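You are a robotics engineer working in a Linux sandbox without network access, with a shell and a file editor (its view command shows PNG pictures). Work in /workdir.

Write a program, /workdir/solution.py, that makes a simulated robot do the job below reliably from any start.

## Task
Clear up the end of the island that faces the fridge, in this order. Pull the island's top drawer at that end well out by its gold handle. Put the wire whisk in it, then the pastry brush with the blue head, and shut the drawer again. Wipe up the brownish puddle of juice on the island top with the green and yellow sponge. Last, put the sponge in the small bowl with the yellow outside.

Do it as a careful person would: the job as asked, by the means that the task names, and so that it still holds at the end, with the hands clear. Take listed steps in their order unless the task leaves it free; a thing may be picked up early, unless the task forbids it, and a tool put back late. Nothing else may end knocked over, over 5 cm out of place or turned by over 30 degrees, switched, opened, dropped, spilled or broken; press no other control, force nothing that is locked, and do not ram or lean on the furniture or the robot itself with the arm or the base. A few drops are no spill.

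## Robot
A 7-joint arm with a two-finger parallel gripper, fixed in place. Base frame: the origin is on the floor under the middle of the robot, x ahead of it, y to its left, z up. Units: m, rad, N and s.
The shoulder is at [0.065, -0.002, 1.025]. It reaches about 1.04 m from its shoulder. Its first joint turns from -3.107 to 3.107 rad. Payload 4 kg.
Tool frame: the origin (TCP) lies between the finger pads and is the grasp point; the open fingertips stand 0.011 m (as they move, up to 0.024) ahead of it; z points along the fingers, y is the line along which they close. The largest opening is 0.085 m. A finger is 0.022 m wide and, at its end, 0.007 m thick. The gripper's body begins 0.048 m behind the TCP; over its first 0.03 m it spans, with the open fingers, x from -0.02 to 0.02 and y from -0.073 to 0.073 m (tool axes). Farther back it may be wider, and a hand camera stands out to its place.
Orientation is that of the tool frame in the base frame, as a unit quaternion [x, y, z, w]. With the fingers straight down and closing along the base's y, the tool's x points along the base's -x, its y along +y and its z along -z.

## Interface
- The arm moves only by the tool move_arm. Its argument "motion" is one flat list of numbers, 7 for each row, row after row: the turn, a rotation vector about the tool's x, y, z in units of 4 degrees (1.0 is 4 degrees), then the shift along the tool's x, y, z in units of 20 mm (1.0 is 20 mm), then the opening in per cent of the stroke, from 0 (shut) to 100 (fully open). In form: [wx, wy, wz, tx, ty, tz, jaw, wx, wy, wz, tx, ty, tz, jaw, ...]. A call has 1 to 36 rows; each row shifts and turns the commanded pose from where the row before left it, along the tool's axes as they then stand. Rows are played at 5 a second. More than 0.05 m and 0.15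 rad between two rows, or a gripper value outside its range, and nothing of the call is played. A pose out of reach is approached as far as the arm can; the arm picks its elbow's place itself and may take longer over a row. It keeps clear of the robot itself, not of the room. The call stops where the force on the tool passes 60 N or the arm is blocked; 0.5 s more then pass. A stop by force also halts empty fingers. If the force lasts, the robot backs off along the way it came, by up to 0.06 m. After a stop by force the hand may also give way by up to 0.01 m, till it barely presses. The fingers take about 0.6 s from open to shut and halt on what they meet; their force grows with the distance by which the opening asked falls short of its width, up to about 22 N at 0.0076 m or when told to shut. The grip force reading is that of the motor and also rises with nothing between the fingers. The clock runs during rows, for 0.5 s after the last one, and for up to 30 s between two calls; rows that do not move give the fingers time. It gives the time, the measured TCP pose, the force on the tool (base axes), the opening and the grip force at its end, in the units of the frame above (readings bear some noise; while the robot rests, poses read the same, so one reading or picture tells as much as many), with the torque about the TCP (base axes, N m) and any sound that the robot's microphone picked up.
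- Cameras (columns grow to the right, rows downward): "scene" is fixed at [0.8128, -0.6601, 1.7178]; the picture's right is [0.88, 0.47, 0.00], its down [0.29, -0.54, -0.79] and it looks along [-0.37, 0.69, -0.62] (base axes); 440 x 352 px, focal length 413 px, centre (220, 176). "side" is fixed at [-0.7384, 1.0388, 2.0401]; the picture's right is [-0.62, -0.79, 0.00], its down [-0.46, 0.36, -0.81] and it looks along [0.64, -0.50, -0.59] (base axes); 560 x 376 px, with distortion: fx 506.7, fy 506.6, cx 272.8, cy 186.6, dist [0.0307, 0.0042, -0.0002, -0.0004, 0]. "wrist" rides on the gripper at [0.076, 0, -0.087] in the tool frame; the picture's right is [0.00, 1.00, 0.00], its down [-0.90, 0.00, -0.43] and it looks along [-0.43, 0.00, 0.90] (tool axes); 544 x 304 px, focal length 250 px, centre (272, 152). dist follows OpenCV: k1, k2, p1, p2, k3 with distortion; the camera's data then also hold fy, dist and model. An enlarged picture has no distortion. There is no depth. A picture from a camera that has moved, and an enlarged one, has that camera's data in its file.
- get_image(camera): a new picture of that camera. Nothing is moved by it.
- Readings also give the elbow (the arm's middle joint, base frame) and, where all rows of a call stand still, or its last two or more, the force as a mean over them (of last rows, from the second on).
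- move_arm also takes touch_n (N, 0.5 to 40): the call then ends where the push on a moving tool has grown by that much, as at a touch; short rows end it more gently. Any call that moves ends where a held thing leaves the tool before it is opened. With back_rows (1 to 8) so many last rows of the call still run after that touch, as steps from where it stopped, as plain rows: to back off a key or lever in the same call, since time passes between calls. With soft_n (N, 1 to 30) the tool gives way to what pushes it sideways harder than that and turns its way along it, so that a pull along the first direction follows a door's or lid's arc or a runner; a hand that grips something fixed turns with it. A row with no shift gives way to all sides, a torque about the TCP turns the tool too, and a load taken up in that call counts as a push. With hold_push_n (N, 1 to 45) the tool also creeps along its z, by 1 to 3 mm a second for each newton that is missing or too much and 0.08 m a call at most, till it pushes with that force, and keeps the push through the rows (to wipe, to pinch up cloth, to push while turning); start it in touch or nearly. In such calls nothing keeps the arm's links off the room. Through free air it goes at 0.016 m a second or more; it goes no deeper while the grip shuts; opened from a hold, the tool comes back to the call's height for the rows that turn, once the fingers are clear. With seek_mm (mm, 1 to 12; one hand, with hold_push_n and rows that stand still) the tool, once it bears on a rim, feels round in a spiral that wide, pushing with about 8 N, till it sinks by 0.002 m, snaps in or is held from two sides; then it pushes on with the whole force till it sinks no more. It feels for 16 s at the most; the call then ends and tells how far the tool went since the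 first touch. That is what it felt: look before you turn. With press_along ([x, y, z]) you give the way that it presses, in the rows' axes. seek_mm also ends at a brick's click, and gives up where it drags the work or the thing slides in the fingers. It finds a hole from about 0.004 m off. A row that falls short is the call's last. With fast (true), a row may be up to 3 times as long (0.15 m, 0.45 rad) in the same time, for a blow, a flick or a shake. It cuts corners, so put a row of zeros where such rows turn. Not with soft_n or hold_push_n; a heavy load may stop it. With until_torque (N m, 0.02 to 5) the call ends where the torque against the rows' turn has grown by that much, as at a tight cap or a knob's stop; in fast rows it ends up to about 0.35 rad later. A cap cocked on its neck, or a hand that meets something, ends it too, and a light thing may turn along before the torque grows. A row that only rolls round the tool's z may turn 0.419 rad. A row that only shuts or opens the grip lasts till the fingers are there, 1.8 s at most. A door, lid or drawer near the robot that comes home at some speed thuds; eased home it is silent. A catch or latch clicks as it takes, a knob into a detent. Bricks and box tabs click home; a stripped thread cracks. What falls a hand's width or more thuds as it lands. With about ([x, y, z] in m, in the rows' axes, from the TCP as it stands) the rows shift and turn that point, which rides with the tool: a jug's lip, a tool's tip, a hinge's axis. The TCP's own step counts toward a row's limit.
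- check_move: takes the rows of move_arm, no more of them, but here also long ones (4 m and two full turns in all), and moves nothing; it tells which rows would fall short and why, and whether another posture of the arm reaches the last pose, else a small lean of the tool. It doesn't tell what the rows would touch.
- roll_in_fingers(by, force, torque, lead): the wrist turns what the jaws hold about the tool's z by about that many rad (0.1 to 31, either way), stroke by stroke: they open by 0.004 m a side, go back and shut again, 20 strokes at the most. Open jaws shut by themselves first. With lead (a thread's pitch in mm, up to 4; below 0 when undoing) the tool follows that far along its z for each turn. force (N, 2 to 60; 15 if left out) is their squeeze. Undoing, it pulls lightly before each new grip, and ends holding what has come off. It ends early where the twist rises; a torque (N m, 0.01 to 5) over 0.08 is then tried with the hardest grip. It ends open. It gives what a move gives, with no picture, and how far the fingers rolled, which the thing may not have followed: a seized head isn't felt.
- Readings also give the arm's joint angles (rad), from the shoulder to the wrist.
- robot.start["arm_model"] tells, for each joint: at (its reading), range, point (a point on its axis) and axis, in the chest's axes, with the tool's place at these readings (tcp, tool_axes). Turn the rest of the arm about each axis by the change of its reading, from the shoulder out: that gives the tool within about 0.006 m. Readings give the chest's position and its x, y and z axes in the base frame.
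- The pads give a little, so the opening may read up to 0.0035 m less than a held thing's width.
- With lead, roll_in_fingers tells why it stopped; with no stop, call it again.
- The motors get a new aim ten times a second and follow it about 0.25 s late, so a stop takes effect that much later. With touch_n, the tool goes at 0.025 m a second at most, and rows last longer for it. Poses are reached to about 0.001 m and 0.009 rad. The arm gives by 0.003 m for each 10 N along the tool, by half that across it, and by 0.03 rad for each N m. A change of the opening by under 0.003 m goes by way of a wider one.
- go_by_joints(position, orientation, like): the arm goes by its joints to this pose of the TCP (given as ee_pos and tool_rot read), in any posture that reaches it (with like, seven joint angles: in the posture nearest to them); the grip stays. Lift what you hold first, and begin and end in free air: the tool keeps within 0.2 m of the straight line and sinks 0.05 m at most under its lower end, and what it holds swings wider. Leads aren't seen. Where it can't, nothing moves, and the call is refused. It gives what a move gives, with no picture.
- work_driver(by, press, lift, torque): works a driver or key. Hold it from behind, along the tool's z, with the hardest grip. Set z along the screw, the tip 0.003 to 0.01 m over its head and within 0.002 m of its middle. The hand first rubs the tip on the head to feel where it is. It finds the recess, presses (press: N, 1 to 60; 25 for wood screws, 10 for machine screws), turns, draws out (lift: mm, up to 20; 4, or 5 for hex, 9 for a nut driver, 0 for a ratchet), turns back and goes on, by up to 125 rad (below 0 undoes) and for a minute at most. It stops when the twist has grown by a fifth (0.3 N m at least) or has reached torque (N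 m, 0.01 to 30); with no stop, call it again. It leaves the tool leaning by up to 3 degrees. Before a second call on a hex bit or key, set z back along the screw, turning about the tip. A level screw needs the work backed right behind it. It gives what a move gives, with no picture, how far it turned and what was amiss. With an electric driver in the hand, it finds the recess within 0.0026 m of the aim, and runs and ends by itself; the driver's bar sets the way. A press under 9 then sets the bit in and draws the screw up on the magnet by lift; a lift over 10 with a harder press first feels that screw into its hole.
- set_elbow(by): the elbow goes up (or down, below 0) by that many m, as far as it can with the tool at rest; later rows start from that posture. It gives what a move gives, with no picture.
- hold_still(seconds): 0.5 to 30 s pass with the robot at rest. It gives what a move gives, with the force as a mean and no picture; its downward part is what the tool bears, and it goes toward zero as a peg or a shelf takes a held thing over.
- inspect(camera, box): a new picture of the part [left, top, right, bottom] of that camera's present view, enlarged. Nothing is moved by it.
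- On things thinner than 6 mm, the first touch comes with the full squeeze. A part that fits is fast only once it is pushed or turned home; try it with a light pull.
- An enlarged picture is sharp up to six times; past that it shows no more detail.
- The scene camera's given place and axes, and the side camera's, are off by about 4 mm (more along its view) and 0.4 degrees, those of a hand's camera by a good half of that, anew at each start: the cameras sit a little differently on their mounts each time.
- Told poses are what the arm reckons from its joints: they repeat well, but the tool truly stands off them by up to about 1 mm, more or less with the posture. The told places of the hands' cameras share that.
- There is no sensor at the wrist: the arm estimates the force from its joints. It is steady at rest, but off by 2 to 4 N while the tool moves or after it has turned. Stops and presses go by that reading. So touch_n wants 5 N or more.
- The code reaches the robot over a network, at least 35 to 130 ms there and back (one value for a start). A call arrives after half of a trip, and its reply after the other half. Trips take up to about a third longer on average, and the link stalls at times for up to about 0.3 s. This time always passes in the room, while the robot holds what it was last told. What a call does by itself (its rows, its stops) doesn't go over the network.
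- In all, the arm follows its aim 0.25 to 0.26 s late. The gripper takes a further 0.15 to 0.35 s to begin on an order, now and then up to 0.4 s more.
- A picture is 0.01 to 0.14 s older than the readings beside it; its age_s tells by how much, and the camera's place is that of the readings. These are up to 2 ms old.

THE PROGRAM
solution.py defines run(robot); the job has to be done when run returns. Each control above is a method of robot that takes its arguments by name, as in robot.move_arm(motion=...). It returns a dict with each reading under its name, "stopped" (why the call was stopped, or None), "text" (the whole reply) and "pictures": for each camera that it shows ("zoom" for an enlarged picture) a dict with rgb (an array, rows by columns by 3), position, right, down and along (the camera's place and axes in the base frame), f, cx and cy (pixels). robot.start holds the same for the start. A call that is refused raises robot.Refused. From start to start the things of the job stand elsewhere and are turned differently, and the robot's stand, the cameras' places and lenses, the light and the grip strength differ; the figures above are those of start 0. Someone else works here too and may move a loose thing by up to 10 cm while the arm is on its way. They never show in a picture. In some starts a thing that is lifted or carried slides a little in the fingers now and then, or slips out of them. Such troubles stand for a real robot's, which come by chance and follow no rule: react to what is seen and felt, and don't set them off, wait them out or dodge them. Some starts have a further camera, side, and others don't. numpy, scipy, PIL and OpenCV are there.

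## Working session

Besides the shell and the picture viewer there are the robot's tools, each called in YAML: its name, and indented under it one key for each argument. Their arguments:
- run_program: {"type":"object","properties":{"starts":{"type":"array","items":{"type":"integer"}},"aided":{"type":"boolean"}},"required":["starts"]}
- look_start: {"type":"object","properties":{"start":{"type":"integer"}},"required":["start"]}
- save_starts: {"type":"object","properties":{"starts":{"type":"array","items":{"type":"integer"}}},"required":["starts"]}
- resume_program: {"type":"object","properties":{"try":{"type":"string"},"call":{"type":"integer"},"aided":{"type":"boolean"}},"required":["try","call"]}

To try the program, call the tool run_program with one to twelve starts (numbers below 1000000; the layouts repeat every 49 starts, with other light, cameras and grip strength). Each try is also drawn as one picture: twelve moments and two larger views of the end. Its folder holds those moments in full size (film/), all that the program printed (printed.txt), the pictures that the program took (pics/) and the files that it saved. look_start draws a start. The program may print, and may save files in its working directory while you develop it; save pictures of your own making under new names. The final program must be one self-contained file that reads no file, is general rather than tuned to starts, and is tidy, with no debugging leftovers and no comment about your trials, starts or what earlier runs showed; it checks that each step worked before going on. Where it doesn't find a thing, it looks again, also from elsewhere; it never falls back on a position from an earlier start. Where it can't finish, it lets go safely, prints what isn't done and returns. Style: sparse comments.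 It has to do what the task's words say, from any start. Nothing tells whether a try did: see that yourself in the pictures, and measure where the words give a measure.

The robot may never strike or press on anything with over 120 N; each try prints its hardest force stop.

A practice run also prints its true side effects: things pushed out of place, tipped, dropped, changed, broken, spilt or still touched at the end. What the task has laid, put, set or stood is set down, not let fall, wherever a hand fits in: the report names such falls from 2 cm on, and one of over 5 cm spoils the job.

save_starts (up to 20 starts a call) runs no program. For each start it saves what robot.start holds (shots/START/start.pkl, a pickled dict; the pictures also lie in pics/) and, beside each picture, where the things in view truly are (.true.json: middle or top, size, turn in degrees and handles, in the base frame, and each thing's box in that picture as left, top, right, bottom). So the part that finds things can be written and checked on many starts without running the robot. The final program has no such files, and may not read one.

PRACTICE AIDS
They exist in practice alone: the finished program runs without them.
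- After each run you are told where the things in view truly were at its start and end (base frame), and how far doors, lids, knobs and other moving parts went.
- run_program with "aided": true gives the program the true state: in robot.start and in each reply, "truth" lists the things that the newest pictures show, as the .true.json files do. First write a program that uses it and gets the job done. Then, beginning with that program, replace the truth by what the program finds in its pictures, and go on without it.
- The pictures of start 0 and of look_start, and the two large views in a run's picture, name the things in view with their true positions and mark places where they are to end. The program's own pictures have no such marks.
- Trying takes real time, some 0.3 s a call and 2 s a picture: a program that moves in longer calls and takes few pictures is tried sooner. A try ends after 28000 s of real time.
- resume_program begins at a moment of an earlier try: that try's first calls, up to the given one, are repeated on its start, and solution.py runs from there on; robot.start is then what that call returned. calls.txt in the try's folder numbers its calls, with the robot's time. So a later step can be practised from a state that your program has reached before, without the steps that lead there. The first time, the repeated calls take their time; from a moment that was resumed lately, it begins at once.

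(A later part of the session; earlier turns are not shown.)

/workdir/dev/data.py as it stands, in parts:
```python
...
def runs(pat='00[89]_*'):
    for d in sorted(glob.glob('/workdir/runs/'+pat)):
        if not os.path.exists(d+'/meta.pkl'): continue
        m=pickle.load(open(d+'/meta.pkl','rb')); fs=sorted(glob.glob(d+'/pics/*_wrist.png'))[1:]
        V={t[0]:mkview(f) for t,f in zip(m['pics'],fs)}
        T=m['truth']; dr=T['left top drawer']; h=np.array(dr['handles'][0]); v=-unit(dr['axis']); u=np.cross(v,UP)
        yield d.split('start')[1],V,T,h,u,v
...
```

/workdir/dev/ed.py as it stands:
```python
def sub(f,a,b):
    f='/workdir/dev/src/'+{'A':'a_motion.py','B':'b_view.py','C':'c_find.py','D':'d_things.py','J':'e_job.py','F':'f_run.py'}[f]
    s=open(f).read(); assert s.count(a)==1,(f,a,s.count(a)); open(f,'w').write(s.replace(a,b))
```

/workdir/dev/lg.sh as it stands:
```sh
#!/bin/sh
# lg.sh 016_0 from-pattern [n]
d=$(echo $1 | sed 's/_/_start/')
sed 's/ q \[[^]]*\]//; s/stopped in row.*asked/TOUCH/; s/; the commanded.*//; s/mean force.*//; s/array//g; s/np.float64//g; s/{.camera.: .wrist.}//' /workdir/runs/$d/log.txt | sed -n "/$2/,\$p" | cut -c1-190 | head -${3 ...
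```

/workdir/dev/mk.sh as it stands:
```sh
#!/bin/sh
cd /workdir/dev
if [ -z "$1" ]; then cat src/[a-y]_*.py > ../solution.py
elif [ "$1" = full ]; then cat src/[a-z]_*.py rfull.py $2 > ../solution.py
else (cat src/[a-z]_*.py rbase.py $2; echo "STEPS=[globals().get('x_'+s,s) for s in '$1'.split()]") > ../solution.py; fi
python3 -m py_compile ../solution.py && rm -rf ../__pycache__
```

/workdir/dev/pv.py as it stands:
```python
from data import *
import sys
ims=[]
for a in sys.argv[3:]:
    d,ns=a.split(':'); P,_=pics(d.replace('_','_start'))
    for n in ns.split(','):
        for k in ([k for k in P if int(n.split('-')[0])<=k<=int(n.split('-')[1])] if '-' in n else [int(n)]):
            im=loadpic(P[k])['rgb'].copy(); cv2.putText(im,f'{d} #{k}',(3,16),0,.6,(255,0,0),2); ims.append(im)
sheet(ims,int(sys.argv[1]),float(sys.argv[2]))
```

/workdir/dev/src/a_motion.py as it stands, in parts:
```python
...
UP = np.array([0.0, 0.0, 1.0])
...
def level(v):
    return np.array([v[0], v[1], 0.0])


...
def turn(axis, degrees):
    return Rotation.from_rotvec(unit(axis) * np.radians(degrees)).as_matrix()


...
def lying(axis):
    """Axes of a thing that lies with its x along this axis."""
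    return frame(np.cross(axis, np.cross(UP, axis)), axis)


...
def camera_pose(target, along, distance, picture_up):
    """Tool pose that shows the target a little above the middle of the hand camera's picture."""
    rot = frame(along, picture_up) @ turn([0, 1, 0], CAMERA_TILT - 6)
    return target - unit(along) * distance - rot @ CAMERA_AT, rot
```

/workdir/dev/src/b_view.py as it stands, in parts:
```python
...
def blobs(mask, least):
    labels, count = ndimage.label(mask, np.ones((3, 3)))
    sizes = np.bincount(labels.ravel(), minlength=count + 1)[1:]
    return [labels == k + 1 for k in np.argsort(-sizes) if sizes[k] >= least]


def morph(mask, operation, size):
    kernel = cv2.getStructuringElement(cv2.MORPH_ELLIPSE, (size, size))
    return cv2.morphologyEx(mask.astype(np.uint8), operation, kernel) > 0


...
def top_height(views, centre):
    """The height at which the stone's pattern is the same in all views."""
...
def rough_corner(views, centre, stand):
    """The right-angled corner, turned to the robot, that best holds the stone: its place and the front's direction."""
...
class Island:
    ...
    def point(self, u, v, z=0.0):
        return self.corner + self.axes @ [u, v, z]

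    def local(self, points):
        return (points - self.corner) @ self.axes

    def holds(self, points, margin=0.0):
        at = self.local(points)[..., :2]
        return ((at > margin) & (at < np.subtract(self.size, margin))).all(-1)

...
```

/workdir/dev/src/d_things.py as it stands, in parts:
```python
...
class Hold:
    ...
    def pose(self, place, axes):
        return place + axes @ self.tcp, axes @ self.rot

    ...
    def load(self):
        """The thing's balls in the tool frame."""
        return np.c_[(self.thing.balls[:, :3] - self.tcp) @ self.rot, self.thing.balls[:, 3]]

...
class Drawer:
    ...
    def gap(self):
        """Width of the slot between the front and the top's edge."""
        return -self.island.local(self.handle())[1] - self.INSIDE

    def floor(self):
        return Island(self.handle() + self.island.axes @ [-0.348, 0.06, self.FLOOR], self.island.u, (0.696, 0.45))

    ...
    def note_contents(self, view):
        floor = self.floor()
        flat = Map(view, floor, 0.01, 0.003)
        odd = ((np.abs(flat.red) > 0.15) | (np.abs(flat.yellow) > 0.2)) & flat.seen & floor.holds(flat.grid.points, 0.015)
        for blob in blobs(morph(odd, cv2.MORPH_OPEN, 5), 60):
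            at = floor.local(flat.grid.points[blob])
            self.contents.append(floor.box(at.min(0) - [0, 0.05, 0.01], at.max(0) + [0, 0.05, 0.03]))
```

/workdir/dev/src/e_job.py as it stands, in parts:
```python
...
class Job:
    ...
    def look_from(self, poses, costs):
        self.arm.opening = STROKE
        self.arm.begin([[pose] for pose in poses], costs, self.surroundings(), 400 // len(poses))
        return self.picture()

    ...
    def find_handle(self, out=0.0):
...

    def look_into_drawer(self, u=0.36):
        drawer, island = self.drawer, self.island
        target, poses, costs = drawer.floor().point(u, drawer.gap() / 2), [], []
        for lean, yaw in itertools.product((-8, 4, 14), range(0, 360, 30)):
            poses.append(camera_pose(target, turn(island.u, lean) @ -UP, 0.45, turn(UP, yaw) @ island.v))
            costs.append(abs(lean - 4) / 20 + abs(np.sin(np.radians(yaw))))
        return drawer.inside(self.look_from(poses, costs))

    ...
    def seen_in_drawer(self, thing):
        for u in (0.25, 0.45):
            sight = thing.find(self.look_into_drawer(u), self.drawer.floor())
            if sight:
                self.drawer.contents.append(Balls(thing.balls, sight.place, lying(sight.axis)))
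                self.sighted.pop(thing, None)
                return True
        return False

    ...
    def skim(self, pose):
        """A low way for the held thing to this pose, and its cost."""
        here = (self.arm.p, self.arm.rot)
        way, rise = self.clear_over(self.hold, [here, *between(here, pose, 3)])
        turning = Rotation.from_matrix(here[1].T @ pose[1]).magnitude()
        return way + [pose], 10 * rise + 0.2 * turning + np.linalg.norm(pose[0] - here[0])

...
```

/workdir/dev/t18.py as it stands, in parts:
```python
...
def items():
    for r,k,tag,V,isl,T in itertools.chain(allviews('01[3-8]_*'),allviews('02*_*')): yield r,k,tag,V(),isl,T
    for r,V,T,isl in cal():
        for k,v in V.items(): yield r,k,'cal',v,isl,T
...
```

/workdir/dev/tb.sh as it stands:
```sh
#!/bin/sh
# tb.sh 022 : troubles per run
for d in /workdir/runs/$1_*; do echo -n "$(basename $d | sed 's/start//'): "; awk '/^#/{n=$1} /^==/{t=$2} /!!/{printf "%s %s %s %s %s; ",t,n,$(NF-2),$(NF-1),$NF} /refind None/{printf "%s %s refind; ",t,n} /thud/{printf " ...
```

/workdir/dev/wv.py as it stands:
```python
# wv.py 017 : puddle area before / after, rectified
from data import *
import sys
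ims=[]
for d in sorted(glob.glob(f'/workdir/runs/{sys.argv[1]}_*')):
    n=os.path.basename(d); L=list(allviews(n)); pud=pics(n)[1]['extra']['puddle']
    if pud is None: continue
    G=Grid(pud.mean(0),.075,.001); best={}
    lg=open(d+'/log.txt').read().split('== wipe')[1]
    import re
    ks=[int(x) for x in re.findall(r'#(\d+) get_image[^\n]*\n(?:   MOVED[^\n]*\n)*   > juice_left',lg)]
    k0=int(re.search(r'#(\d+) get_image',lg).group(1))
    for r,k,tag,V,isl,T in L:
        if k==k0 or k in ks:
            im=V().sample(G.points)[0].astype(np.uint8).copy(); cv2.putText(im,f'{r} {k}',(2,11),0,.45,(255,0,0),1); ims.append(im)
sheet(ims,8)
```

```bash
cd /workdir/dev; ./tb.sh 028; ./lg.sh 028_158 '== whisk' 400 | grep -v 'rank\|follow_bowl\|move \|go_b' | head -50; python3 wv.py 028
```

```text
028_140: 
028_142: whisk #64 refind; 
028_146: 
028_151: 
028_152: 
028_154: 
028_155: 
028_156: 
028_158: whisk #74 in the drawer; whisk #115 was not found; 
028_159: 
028_161: whisk #50 refind; 
028_162: 
== whisk
#44 get_image 
#47 get_image 
#49 get_image 
#54 get_image 
#57 get_image 
   > locate (([0.5641, 0.1589, 0.9092]), ([0.7406, 0.6719, 0.    ]), 2.58) 7.2s
   > resting ((0.909), (0.0)) 0.0s
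#59 get_image 
   > refind (([0.5644, 0.1585, 0.9092]), ([0.73  , 0.6834, 0.    ]), 0.7) 0.1s
   MOVED 62 whisk [0.619 0.212 0.937] by [-3.  2.  0.] in tool [52. -1. -2.] 43.0
   MOVED 63 whisk [0.62  0.213 1.001] by [ 1.  1. 64.] in tool [53. -1. -2.] 43.0
   MOVED 64 whisk [ 0.469 -0.238  1.003] by [-151. -451.    2.] in tool [53. -1.  1.] -45.0
   MOVED 65 whisk [ 0.469 -0.239  0.824] by [   0.   -1. -179.] in tool [53. -0.  1.] -45.0
   MOVED 66 whisk [ 0.468 -0.239  0.77 ] by [ -1.   0. -54.] in tool [52. -0. -1.] -45.0
   MOVED 67 whisk [ 0.463 -0.244  0.768] by [-5. -5. -2.] in tool [52.  6. -1.] -46.0
   MOVED 68 whisk [ 0.475 -0.233  0.769] by [12. 11.  1.] in tool [ 51.  50. 228.] -46.0
#71 get_image 
   > in drawer whisk None
#74 get_image 
   > in drawer whisk None
   !! Trouble the whisk is not seen in the drawer
#76 get_image 
   > in drawer whisk None
#78 get_image 
   > in drawer whisk None
#82 get_image 
#88 get_image 
#93 get_image 
#95 get_image 
#98 get_image 
#102 get_image 
#104 get_image 
#107 get_image 
#110 get_image 
#115 get_image 
   > locate None 15.0s
   !! Missing the whisk was not found
#122 get_image 
   > in drawer whisk (([ 0.4249, -0.1813,  0.7404]), ([ 0.7009, -0.7133,  0.    ]), 2.67)
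== brush
#127 get_image 
   > locate (([ 0.5967, -0.0634,  0.9092]), ([-0.8004,  0.5994,  0.    ]), 1.33) 0.4s
   > resting ((0.909), (0.0)) 0.0s
#129 get_image 
   > refind (([ 0.5976, -0.0623,  0.9092]), ([-0.7788,  0.6273,  0.    ]), 0.76) 0.1s
   MOVED 133 pastry brush [ 0.594 -0.061  0.961] by [-1. -1. 45.] in tool [-4. -0. 20.] 141.0
   MOVED 134 pastry brush [ 0.395 -0.449  0.959] by [-199. -388.   -2.] in tool [-4.  0. 20.] 136.0
   MOVED 135 pastry brush [ 0.396 -0.449  0.783] by [   1.    0. -176.] in tool [-3. -1. 19.] 135.0
   MOVED 136 pastry brush [ 0.396 -0.449  0.748] by [  0.   0. -35.] in tool [-3. -0. 19.] 135.0
```

View /workdir/dev/v.png

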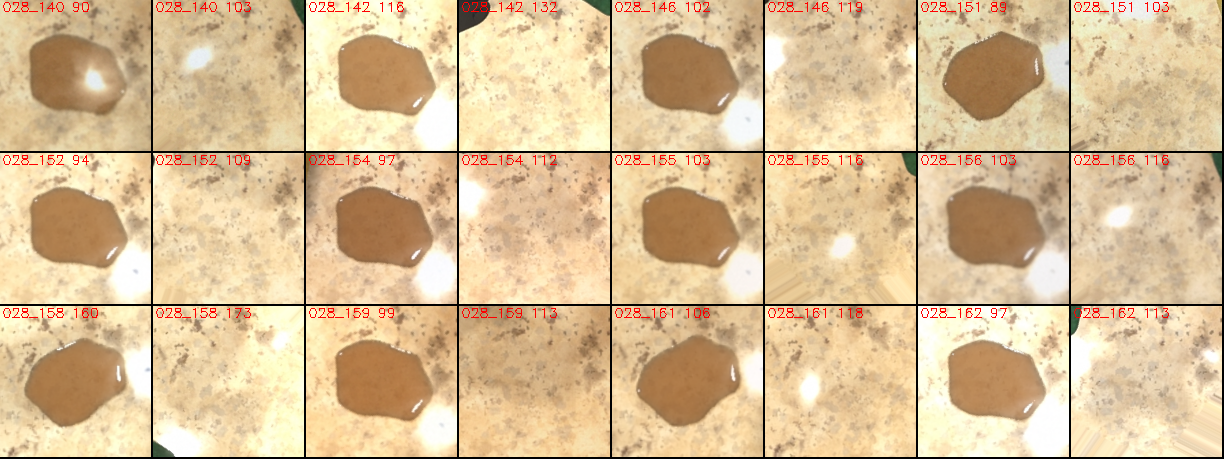

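```bash
cd /workdir/dev; python3 pv.py 3 1 028_158:44,47,49,71,74,122; ./lg.sh 028_161 '== whisk' 400 | grep -v 'rank\|follow_bowl\|move \|go_b' | grep -i 'whisk\|locate\|refind' | head -20
```

```text
== whisk
   > locate (([0.6472, 0.2641, 0.9108]), ([0.7096, 0.7046, 0.    ]), 3.04) 2.9s
   MOVED 48 whisk [0.717 0.311 0.937] by [17. -7.  0.] in tool [40. 17. 94.] 41.0
   MOVED 49 whisk [0.763 0.295 0.924] by [ 46. -16. -13.] in tool [ 56.  59. 110.] 31.0
   > refind None 0.1s
   > locate (([0.7012, 0.2525, 0.9108]), ([0.8357, 0.5492, 0.    ]), 2.66) 2.9s
   > refind (([0.7013, 0.2524, 0.9108]), ([0.8506, 0.5258, 0.    ]), 0.65) 0.1s
   MOVED 62 whisk [0.762 0.294 0.964] by [-2.  0. 40.] in tool [47. -3. 29.] 29.0
   MOVED 63 whisk [ 0.444 -0.166  0.963] by [-318. -460.   -1.] in tool [47. -2. 29.] 133.0
   MOVED 64 whisk [ 0.442 -0.168  0.785] by [  -2.   -2. -178.] in tool [48. -3. 30.] 132.0
   MOVED 65 whisk [ 0.443 -0.167  0.757] by [  1.   1. -28.] in tool [48. -2. 27.] 132.0
   MOVED 66 whisk [ 0.441 -0.168  0.756] by [-2. -1. -1.] in tool [49. -4. 27.] 133.0
   > in drawer whisk (([ 0.495 , -0.2186,  0.7422]), ([-0.6857,  0.7279, -0.    ]), 2.95)
   > locate (([ 0.6442, -0.0533,  0.9108]), ([-0.7622,  0.6473,  0.    ]), 1.37) 0.5s
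   > refind (([ 0.6451, -0.0524,  0.9108]), ([-0.7415,  0.6709,  0.    ]), 0.78) 0.1s
   MOVED 96 whisk [ 0.566 -0.044  0.756] by [125. 124.   0.] in tool [-285.  -92.  234.] 133.0
   MOVED 97 whisk [0.693 0.084 0.756] by [127. 128.   0.] in tool [-286.  -92.  233.] 133.0
   MOVED 98 whisk [0.712 0.103 0.756] by [19. 19.  0.] in tool [-286.  -91.  233.] 133.0
   MOVED 99 whisk [0.722 0.113 0.756] by [10. 10.  0.] in tool [-287.  -93.  231.] 133.0
   > locate (([0.5953, 0.1218, 0.9108]), ([ 0.769 , -0.6393,  0.    ]), 0.97) 0.2s
```

View /workdir/dev/v.png

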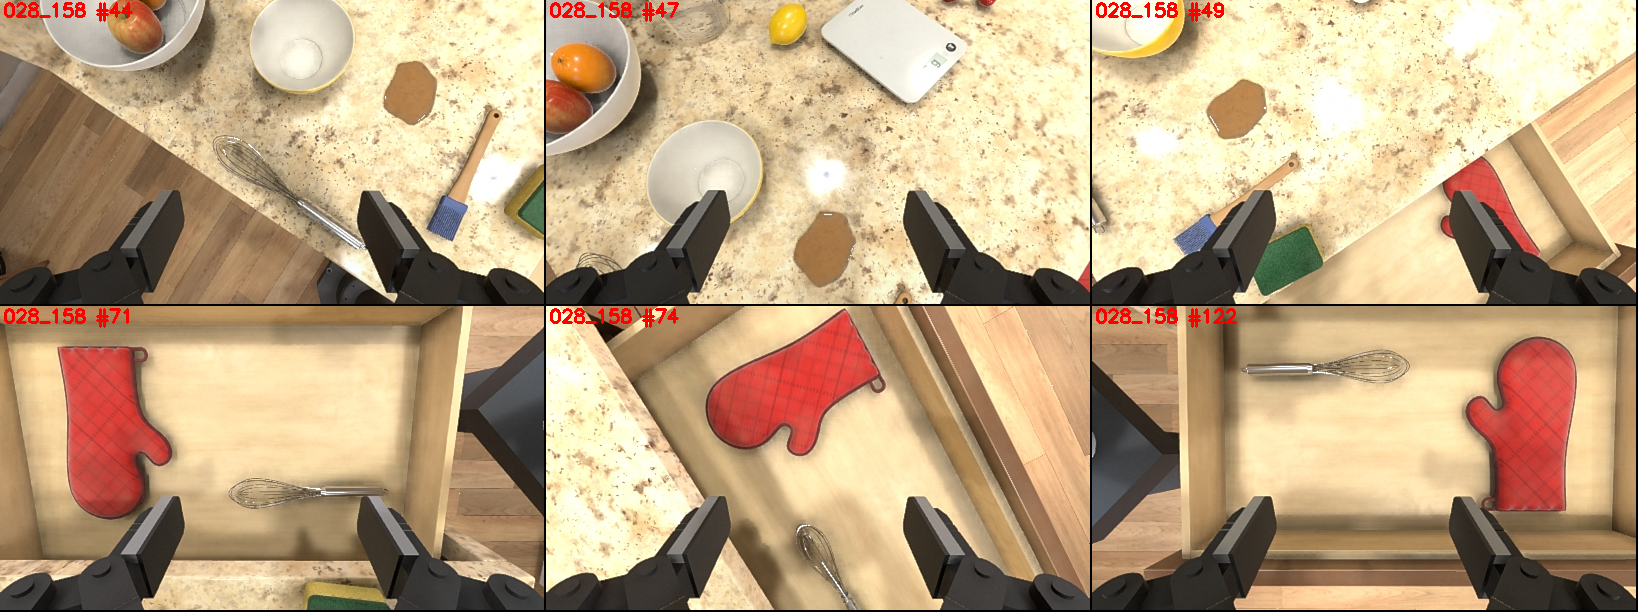

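```bash
cd /workdir/dev; python3 - <<'E'
from ed import sub
sub('J','''    def look_into_drawer(self, u=0.36):
        drawer, island = self.drawer, self.island
        target, poses, costs = drawer.floor().point(u, drawer.gap() / 2), [], []
''','''    def look_into_drawer(self, u=0.36, back=0.5):
        drawer, island = self.drawer, self.island
        target, poses, costs = drawer.floor().point(u, back * drawer.gap()), [], []
''')
sub('J','''        for u in (0.25, 0.45):
            sight = thing.find(self.look_into_drawer(u), self.drawer.floor())
''','''        for station in ((0.25, 0.5), (0.18, 0.75), (0.45, 0.5), (0.3, 0.25)):
            sight = thing.find(self.look_into_drawer(*station), self.drawer.floor())
''')
from data import *
s,T=load(2)
for n in ('whisk','pastry brush','left top drawer'): print({k:v for k,v in T[n].items() if k!='corners'})
m=pickle.load(open('../runs/028_start161/meta.pkl','rb'))
for tag,k,c,pos,tr in m['pics']:
    for t in tr or []:
        if t['name']=='whisk' and tag=='whisk': print(k,{a:b for a,b in t.items() if a not in('corners','box','name')})
E
python3 pv.py 2 1.4 028_161:50-59
```

```text
{'name': 'whisk', 'centre': [0.136, 0.741, 0.937], 'size': [0.289, 0.056, 0.053], 'yaw': 71.0, 'tilt': 0, 'foot_top_z': [0.91, 0.963], 'handles': [[0.112, 0.665, 0.924]], 'box': [204, 90, 244, 124]}
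{'name': 'pastry brush', 'centre': [0.291, 0.414, 0.916], 'size': [0.206, 0.036, 0.011], 'yaw': 92.0, 'tilt': 0, 'foot_top_z': [0.91, 0.921], 'handles': [[0.292, 0.375, 0.915]], 'box': [225, 146, 245, 185]}
{'name': 'left top drawer', 'centre': [0.468, 0.554, 0.766], 'handles': [[0.468, 0.32, 0.795]], 'moves': 'slides', 'axis': [0.0, -1.0, 0.0], 'now': 0.0, 'shut_open': [0.0, 0.46], 'box': [178, 173, 382, 249]}
44 {'centre': [0.7, 0.318, 0.937], 'size': [0.289, 0.056, 0.053], 'yaw': 45.0, 'tilt': 0, 'foot_top_z': [0.91, 0.963], 'handles': [[0.645, 0.26, 0.924]]}
47 {'centre': [0.7, 0.318, 0.937], 'size': [0.289, 0.056, 0.053], 'yaw': 45.0, 'tilt': 0, 'foot_top_z': [0.91, 0.963], 'handles': [[0.645, 0.26, 0.924]]}
50 {'centre': [0.763, 0.295, 0.924], 'size': [0.289, 0.056, 0.053], 'yaw': 31.0, 'tilt': 143, 'foot_top_z': [0.866, 0.982], 'handles': [[0.696, 0.249, 0.924]]}
53 {'centre': [0.763, 0.295, 0.924], 'size': [0.289, 0.056, 0.053], 'yaw': 31.0, 'tilt': 143, 'foot_top_z': [0.866, 0.982], 'handles': [[0.696, 0.249, 0.924]]}
56 {'centre': [0.763, 0.295, 0.924], 'size': [0.289, 0.056, 0.053], 'yaw': 31.0, 'tilt': 143, 'foot_top_z': [0.866, 0.982], 'handles': [[0.696, 0.249, 0.924]]}
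58 {'centre': [0.763, 0.295, 0.924], 'size': [0.289, 0.056, 0.053], 'yaw': 31.0, 'tilt': 143, 'foot_top_z': [0.866, 0.982], 'handles': [[0.696, 0.249, 0.924]]}
70 {'centre': [0.441, -0.168, 0.756], 'size': [0.289, 0.056, 0.053], 'yaw': 133.0, 'tilt': 143, 'foot_top_z': [0.698, 0.814], 'handles': [[0.501, -0.223, 0.756]]}
```

View /workdir/dev/v.png

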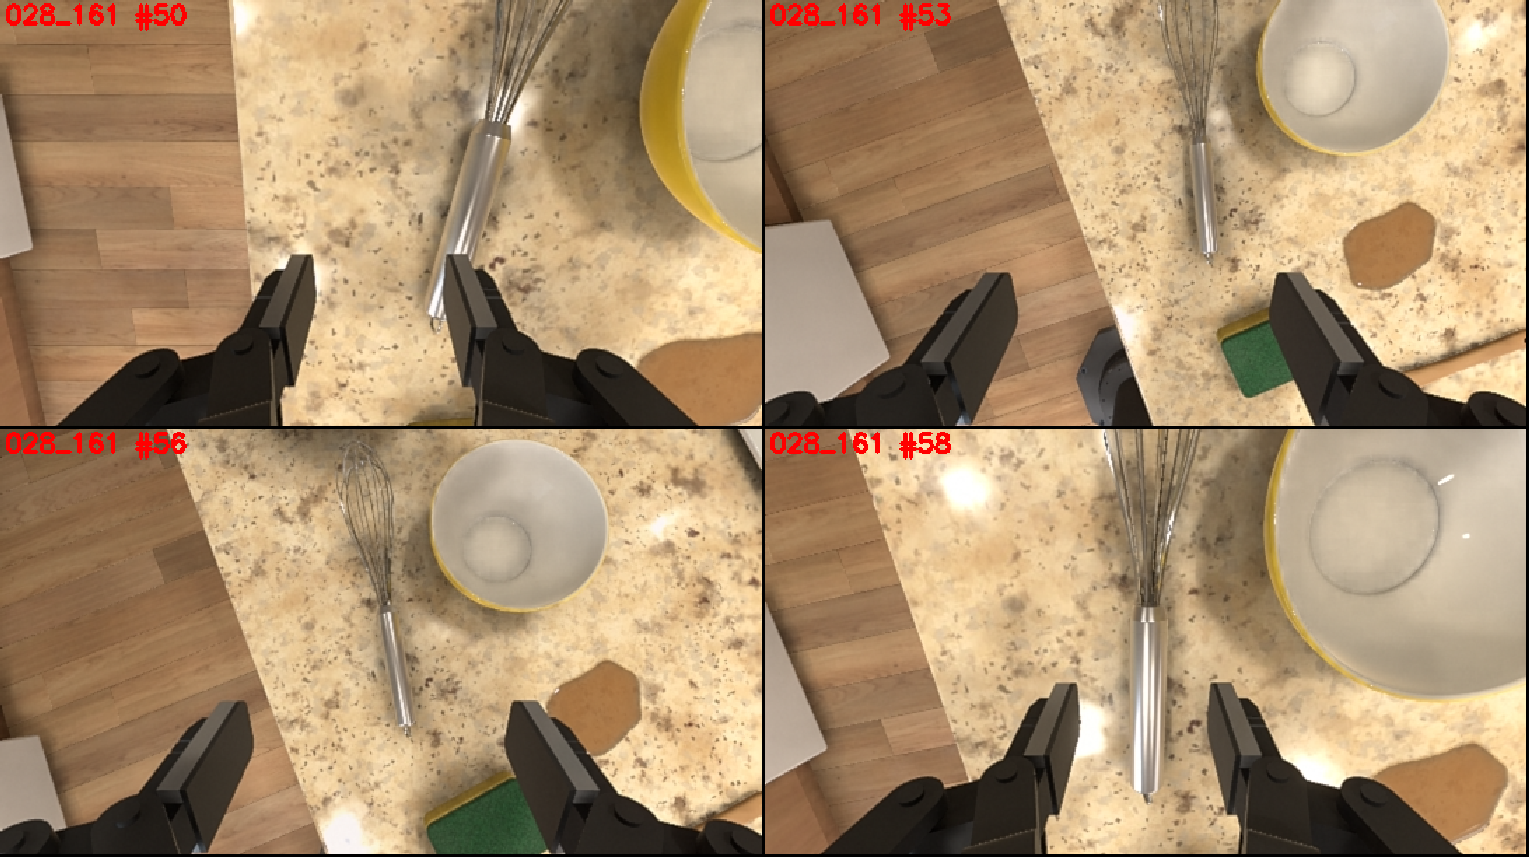

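```bash
cd /workdir/dev; ./mk.sh; awk 'length>120{print FILENAME":"FNR": "$0}' src/[a-y]_*.py; python3 - <<'E'
import ast,re,collections
s=open('/workdir/solution.py').read(); t=ast.parse(s)
words=collections.Counter(re.findall(r'[A-Za-z_]\w*',s))
for n in ast.walk(t):
    if isinstance(n,(ast.FunctionDef,ast.ClassDef)) and words[n.name]<2: print('unused def',n.name)
    if isinstance(n,ast.Attribute) and isinstance(n.ctx,ast.Store) and not any(isinstance(m,ast.Attribute) and m.attr==n.attr and isinstance(m.ctx,ast.Load) for m in ast.walk(t)): print('unused attr',n.attr,n.lineno)
for f in [n for n in ast.walk(t) if isinstance(n,ast.FunctionDef)]+[t]:
    st={n.id for n in ast.walk(f) if isinstance(n,ast.Name) and isinstance(n.ctx,ast.Store)}|({a.arg for a in f.args.args} if f is not t else set())
    ld={n.id for n in ast.walk(f) if isinstance(n,ast.Name) and isinstance(n.ctx,ast.Load)}
    if st-ld-{'_','self'}: print(getattr(f,'name','mod'),st-ld-{'_','self'})
E
grep -n 'open(\|print(\|truth' ../solution.py
```

```text
src/b_view.py:192:     """The straight edge next to a level line, from views that look out over it: a point, its direction, its strength."""
src/d_things.py:164:         odd = ((np.abs(flat.red) > 0.15) | (np.abs(flat.yellow) > 0.2)) & flat.seen & floor.holds(flat.grid.points, 0.015)
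src/e_job.py:227:             raise Trouble(f"it meets the robot's pedestal after {self.drawer.out:.2f} m, which leaves no room for the hand")
src/e_job.py:439:             for k, lane in enumerate((x.min() + x.max() + np.linspace(-spread, spread, int(np.ceil(spread / 0.05)) + 1)) / 2):
src/e_job.py:459:                 way, cost = self.skim(hold.pose(place + tilt @ lying(level(axes @ hold.rot[:, 0])) @ stand, tilt @ axes))
unused def __post_init__
unused attr force 200
mod {'squeezed', 'ARM_RADII', 'INSIDE', 'FACE', 'openings', 'tcp', 'FLOOR', 'grips', 'sole'}
1558:    print("Not done: " + "; ".join(undone) if undone else "All done.")
```

```bash
cd /workdir/dev; python3 - <<'E'
from ed import sub
sub('A','''        self.force = np.array(reply["ft_force"])
''','')
sub('B','''"""The straight edge next to a level line, from views that look out over it: a point, its direction, its strength."""''','''"""The straight edge next to a level line: a point on it, its direction and its strength."""''')
sub('D','''        odd = ((np.abs(flat.red) > 0.15) | (np.abs(flat.yellow) > 0.2)) & flat.seen & floor.holds(flat.grid.points, 0.015)
        for blob in blobs(morph(odd, cv2.MORPH_OPEN, 5), 60):
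''','''        odd = ((np.abs(flat.red) > 0.15) | (np.abs(flat.yellow) > 0.2)) & flat.seen
        for blob in blobs(morph(odd & floor.holds(flat.grid.points, 0.015), cv2.MORPH_OPEN, 5), 60):
''')
sub('J','''f"it meets the robot's pedestal after {self.drawer.out:.2f} m, which leaves no room for the hand"''','''f"it meets the robot's pedestal after {self.drawer.out:.2f} m, too little for the hand"''')
sub('J','''            for k, lane in enumerate((x.min() + x.max() + np.linspace(-spread, spread, int(np.ceil(spread / 0.05)) + 1)) / 2):
''','''            lanes = (x.min() + x.max() + np.linspace(-spread, spread, int(np.ceil(spread / 0.05)) + 1)) / 2
            for k, lane in enumerate(lanes):
''')
sub('J','''                way, cost = self.skim(hold.pose(place + tilt @ lying(level(axes @ hold.rot[:, 0])) @ stand, tilt @ axes))
''','''                aside = lying(level(axes @ hold.rot[:, 0])) @ stand
                way, cost = self.skim(hold.pose(place + tilt @ aside, tilt @ axes))
''')
sub('J','''    def search(self, find, near=None, distance=0.36):
''','''    @staticmethod
    def tour(look, stations):
        """Pictures from those stations that the arm can get to."""
        for station in stations:
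            with contextlib.suppress(Trouble):
                yield look(*station)

    def search(self, find, near=None, distance=0.36):
''')
sub('J','''        for station in stations:
            try:
                found = find(self.look(*station))
            except Trouble:
                continue
            if found is not None:
                return found
        return None
''','''        return next((found for found in map(find, self.tour(self.look, stations)) if found is not None), None)
''')
sub('J','''            try:
                views = [self.look(centre + axes @ [ahead, left, 0], 0.42, heading)
                         for ahead, left, heading in ((0.2, 0, 0), (-0.08, -0.15, 0), (0, 0, 30))]
            except Trouble:
                continue
''','''            views = list(self.tour(self.look, [(centre + axes @ [0.2, 0, 0], 0.42),
                                               (centre + axes @ [-0.08, -0.15, 0], 0.42), (centre, 0.42, 30)]))
''')
sub('J','''    def find_handle(self, out=0.0):
        island, eyes, marks = self.island, [], []
        for u, dip in ((0.42, 50), (0.42, 25), (0.42, 42), (0.28, 18), (0.56, 46), (0.42, 22)):
            u = island.local(marks[-1])[0] if marks else u
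            along = turn(island.u, -dip) @ island.v
            rolls = range(-90, 91, 30)
            poses = [camera_pose(island.point(u, -out - 0.01, -0.11), along, 0.3, turn(along, r) @ UP) for r in rolls]
            try:
                view = self.look_from(poses, [0] * len(poses))
            except Trouble:
                continue
            mark''','''    def find_handle(self, out=0.0):
        island, eyes, marks = self.island, [], []

        def look(u, dip):
            target = island.point(island.local(marks[-1])[0] if marks else u, -out - 0.01, -0.11)
            along = turn(island.u, -dip) @ island.v
            poses = [camera_pose(target, along, 0.3, turn(along, roll) @ UP) for roll in range(-90, 91, 30)]
            return self.look_from(poses, [0] * len(poses))

        for view in self.tour(look, ((0.42, 50), (0.42, 25), (0.42, 42), (0.28, 18), (0.56, 46), (0.42, 22))):
            mark''')
sub('J','def look_into_drawer(self, u=0.36, back=0.5):','def look_into_drawer(self, u, back):')
sub('J','''        self.drawer.note_contents(self.look_into_drawer())
''','''        for view in self.tour(self.look_into_drawer, [(0.36, 0.5)]):
            self.drawer.note_contents(view)
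''')
sub('J','''        for station in ((0.25, 0.5), (0.18, 0.75), (0.45, 0.5), (0.3, 0.25)):
            sight = thing.find(self.look_into_drawer(*station), self.drawer.floor())
''','''        for view in self.tour(self.look_into_drawer, ((0.25, 0.5), (0.18, 0.75), (0.45, 0.5), (0.3, 0.25))):
            sight = thing.find(view, self.drawer.floor())
''')
sub('A','import copy\n','import contextlib\nimport copy\n')
E
./mk.sh full; awk 'length>120{print FILENAME":"FNR": "$0}' src/[a-y]_*.py; python3 - <<'E'
from data import *
print(rough_corner([],np.array([.5,.3,top_height([],np.array([.5,.3,.9]))]),np.array([0,0,1.])))
E
```

```text
None
```

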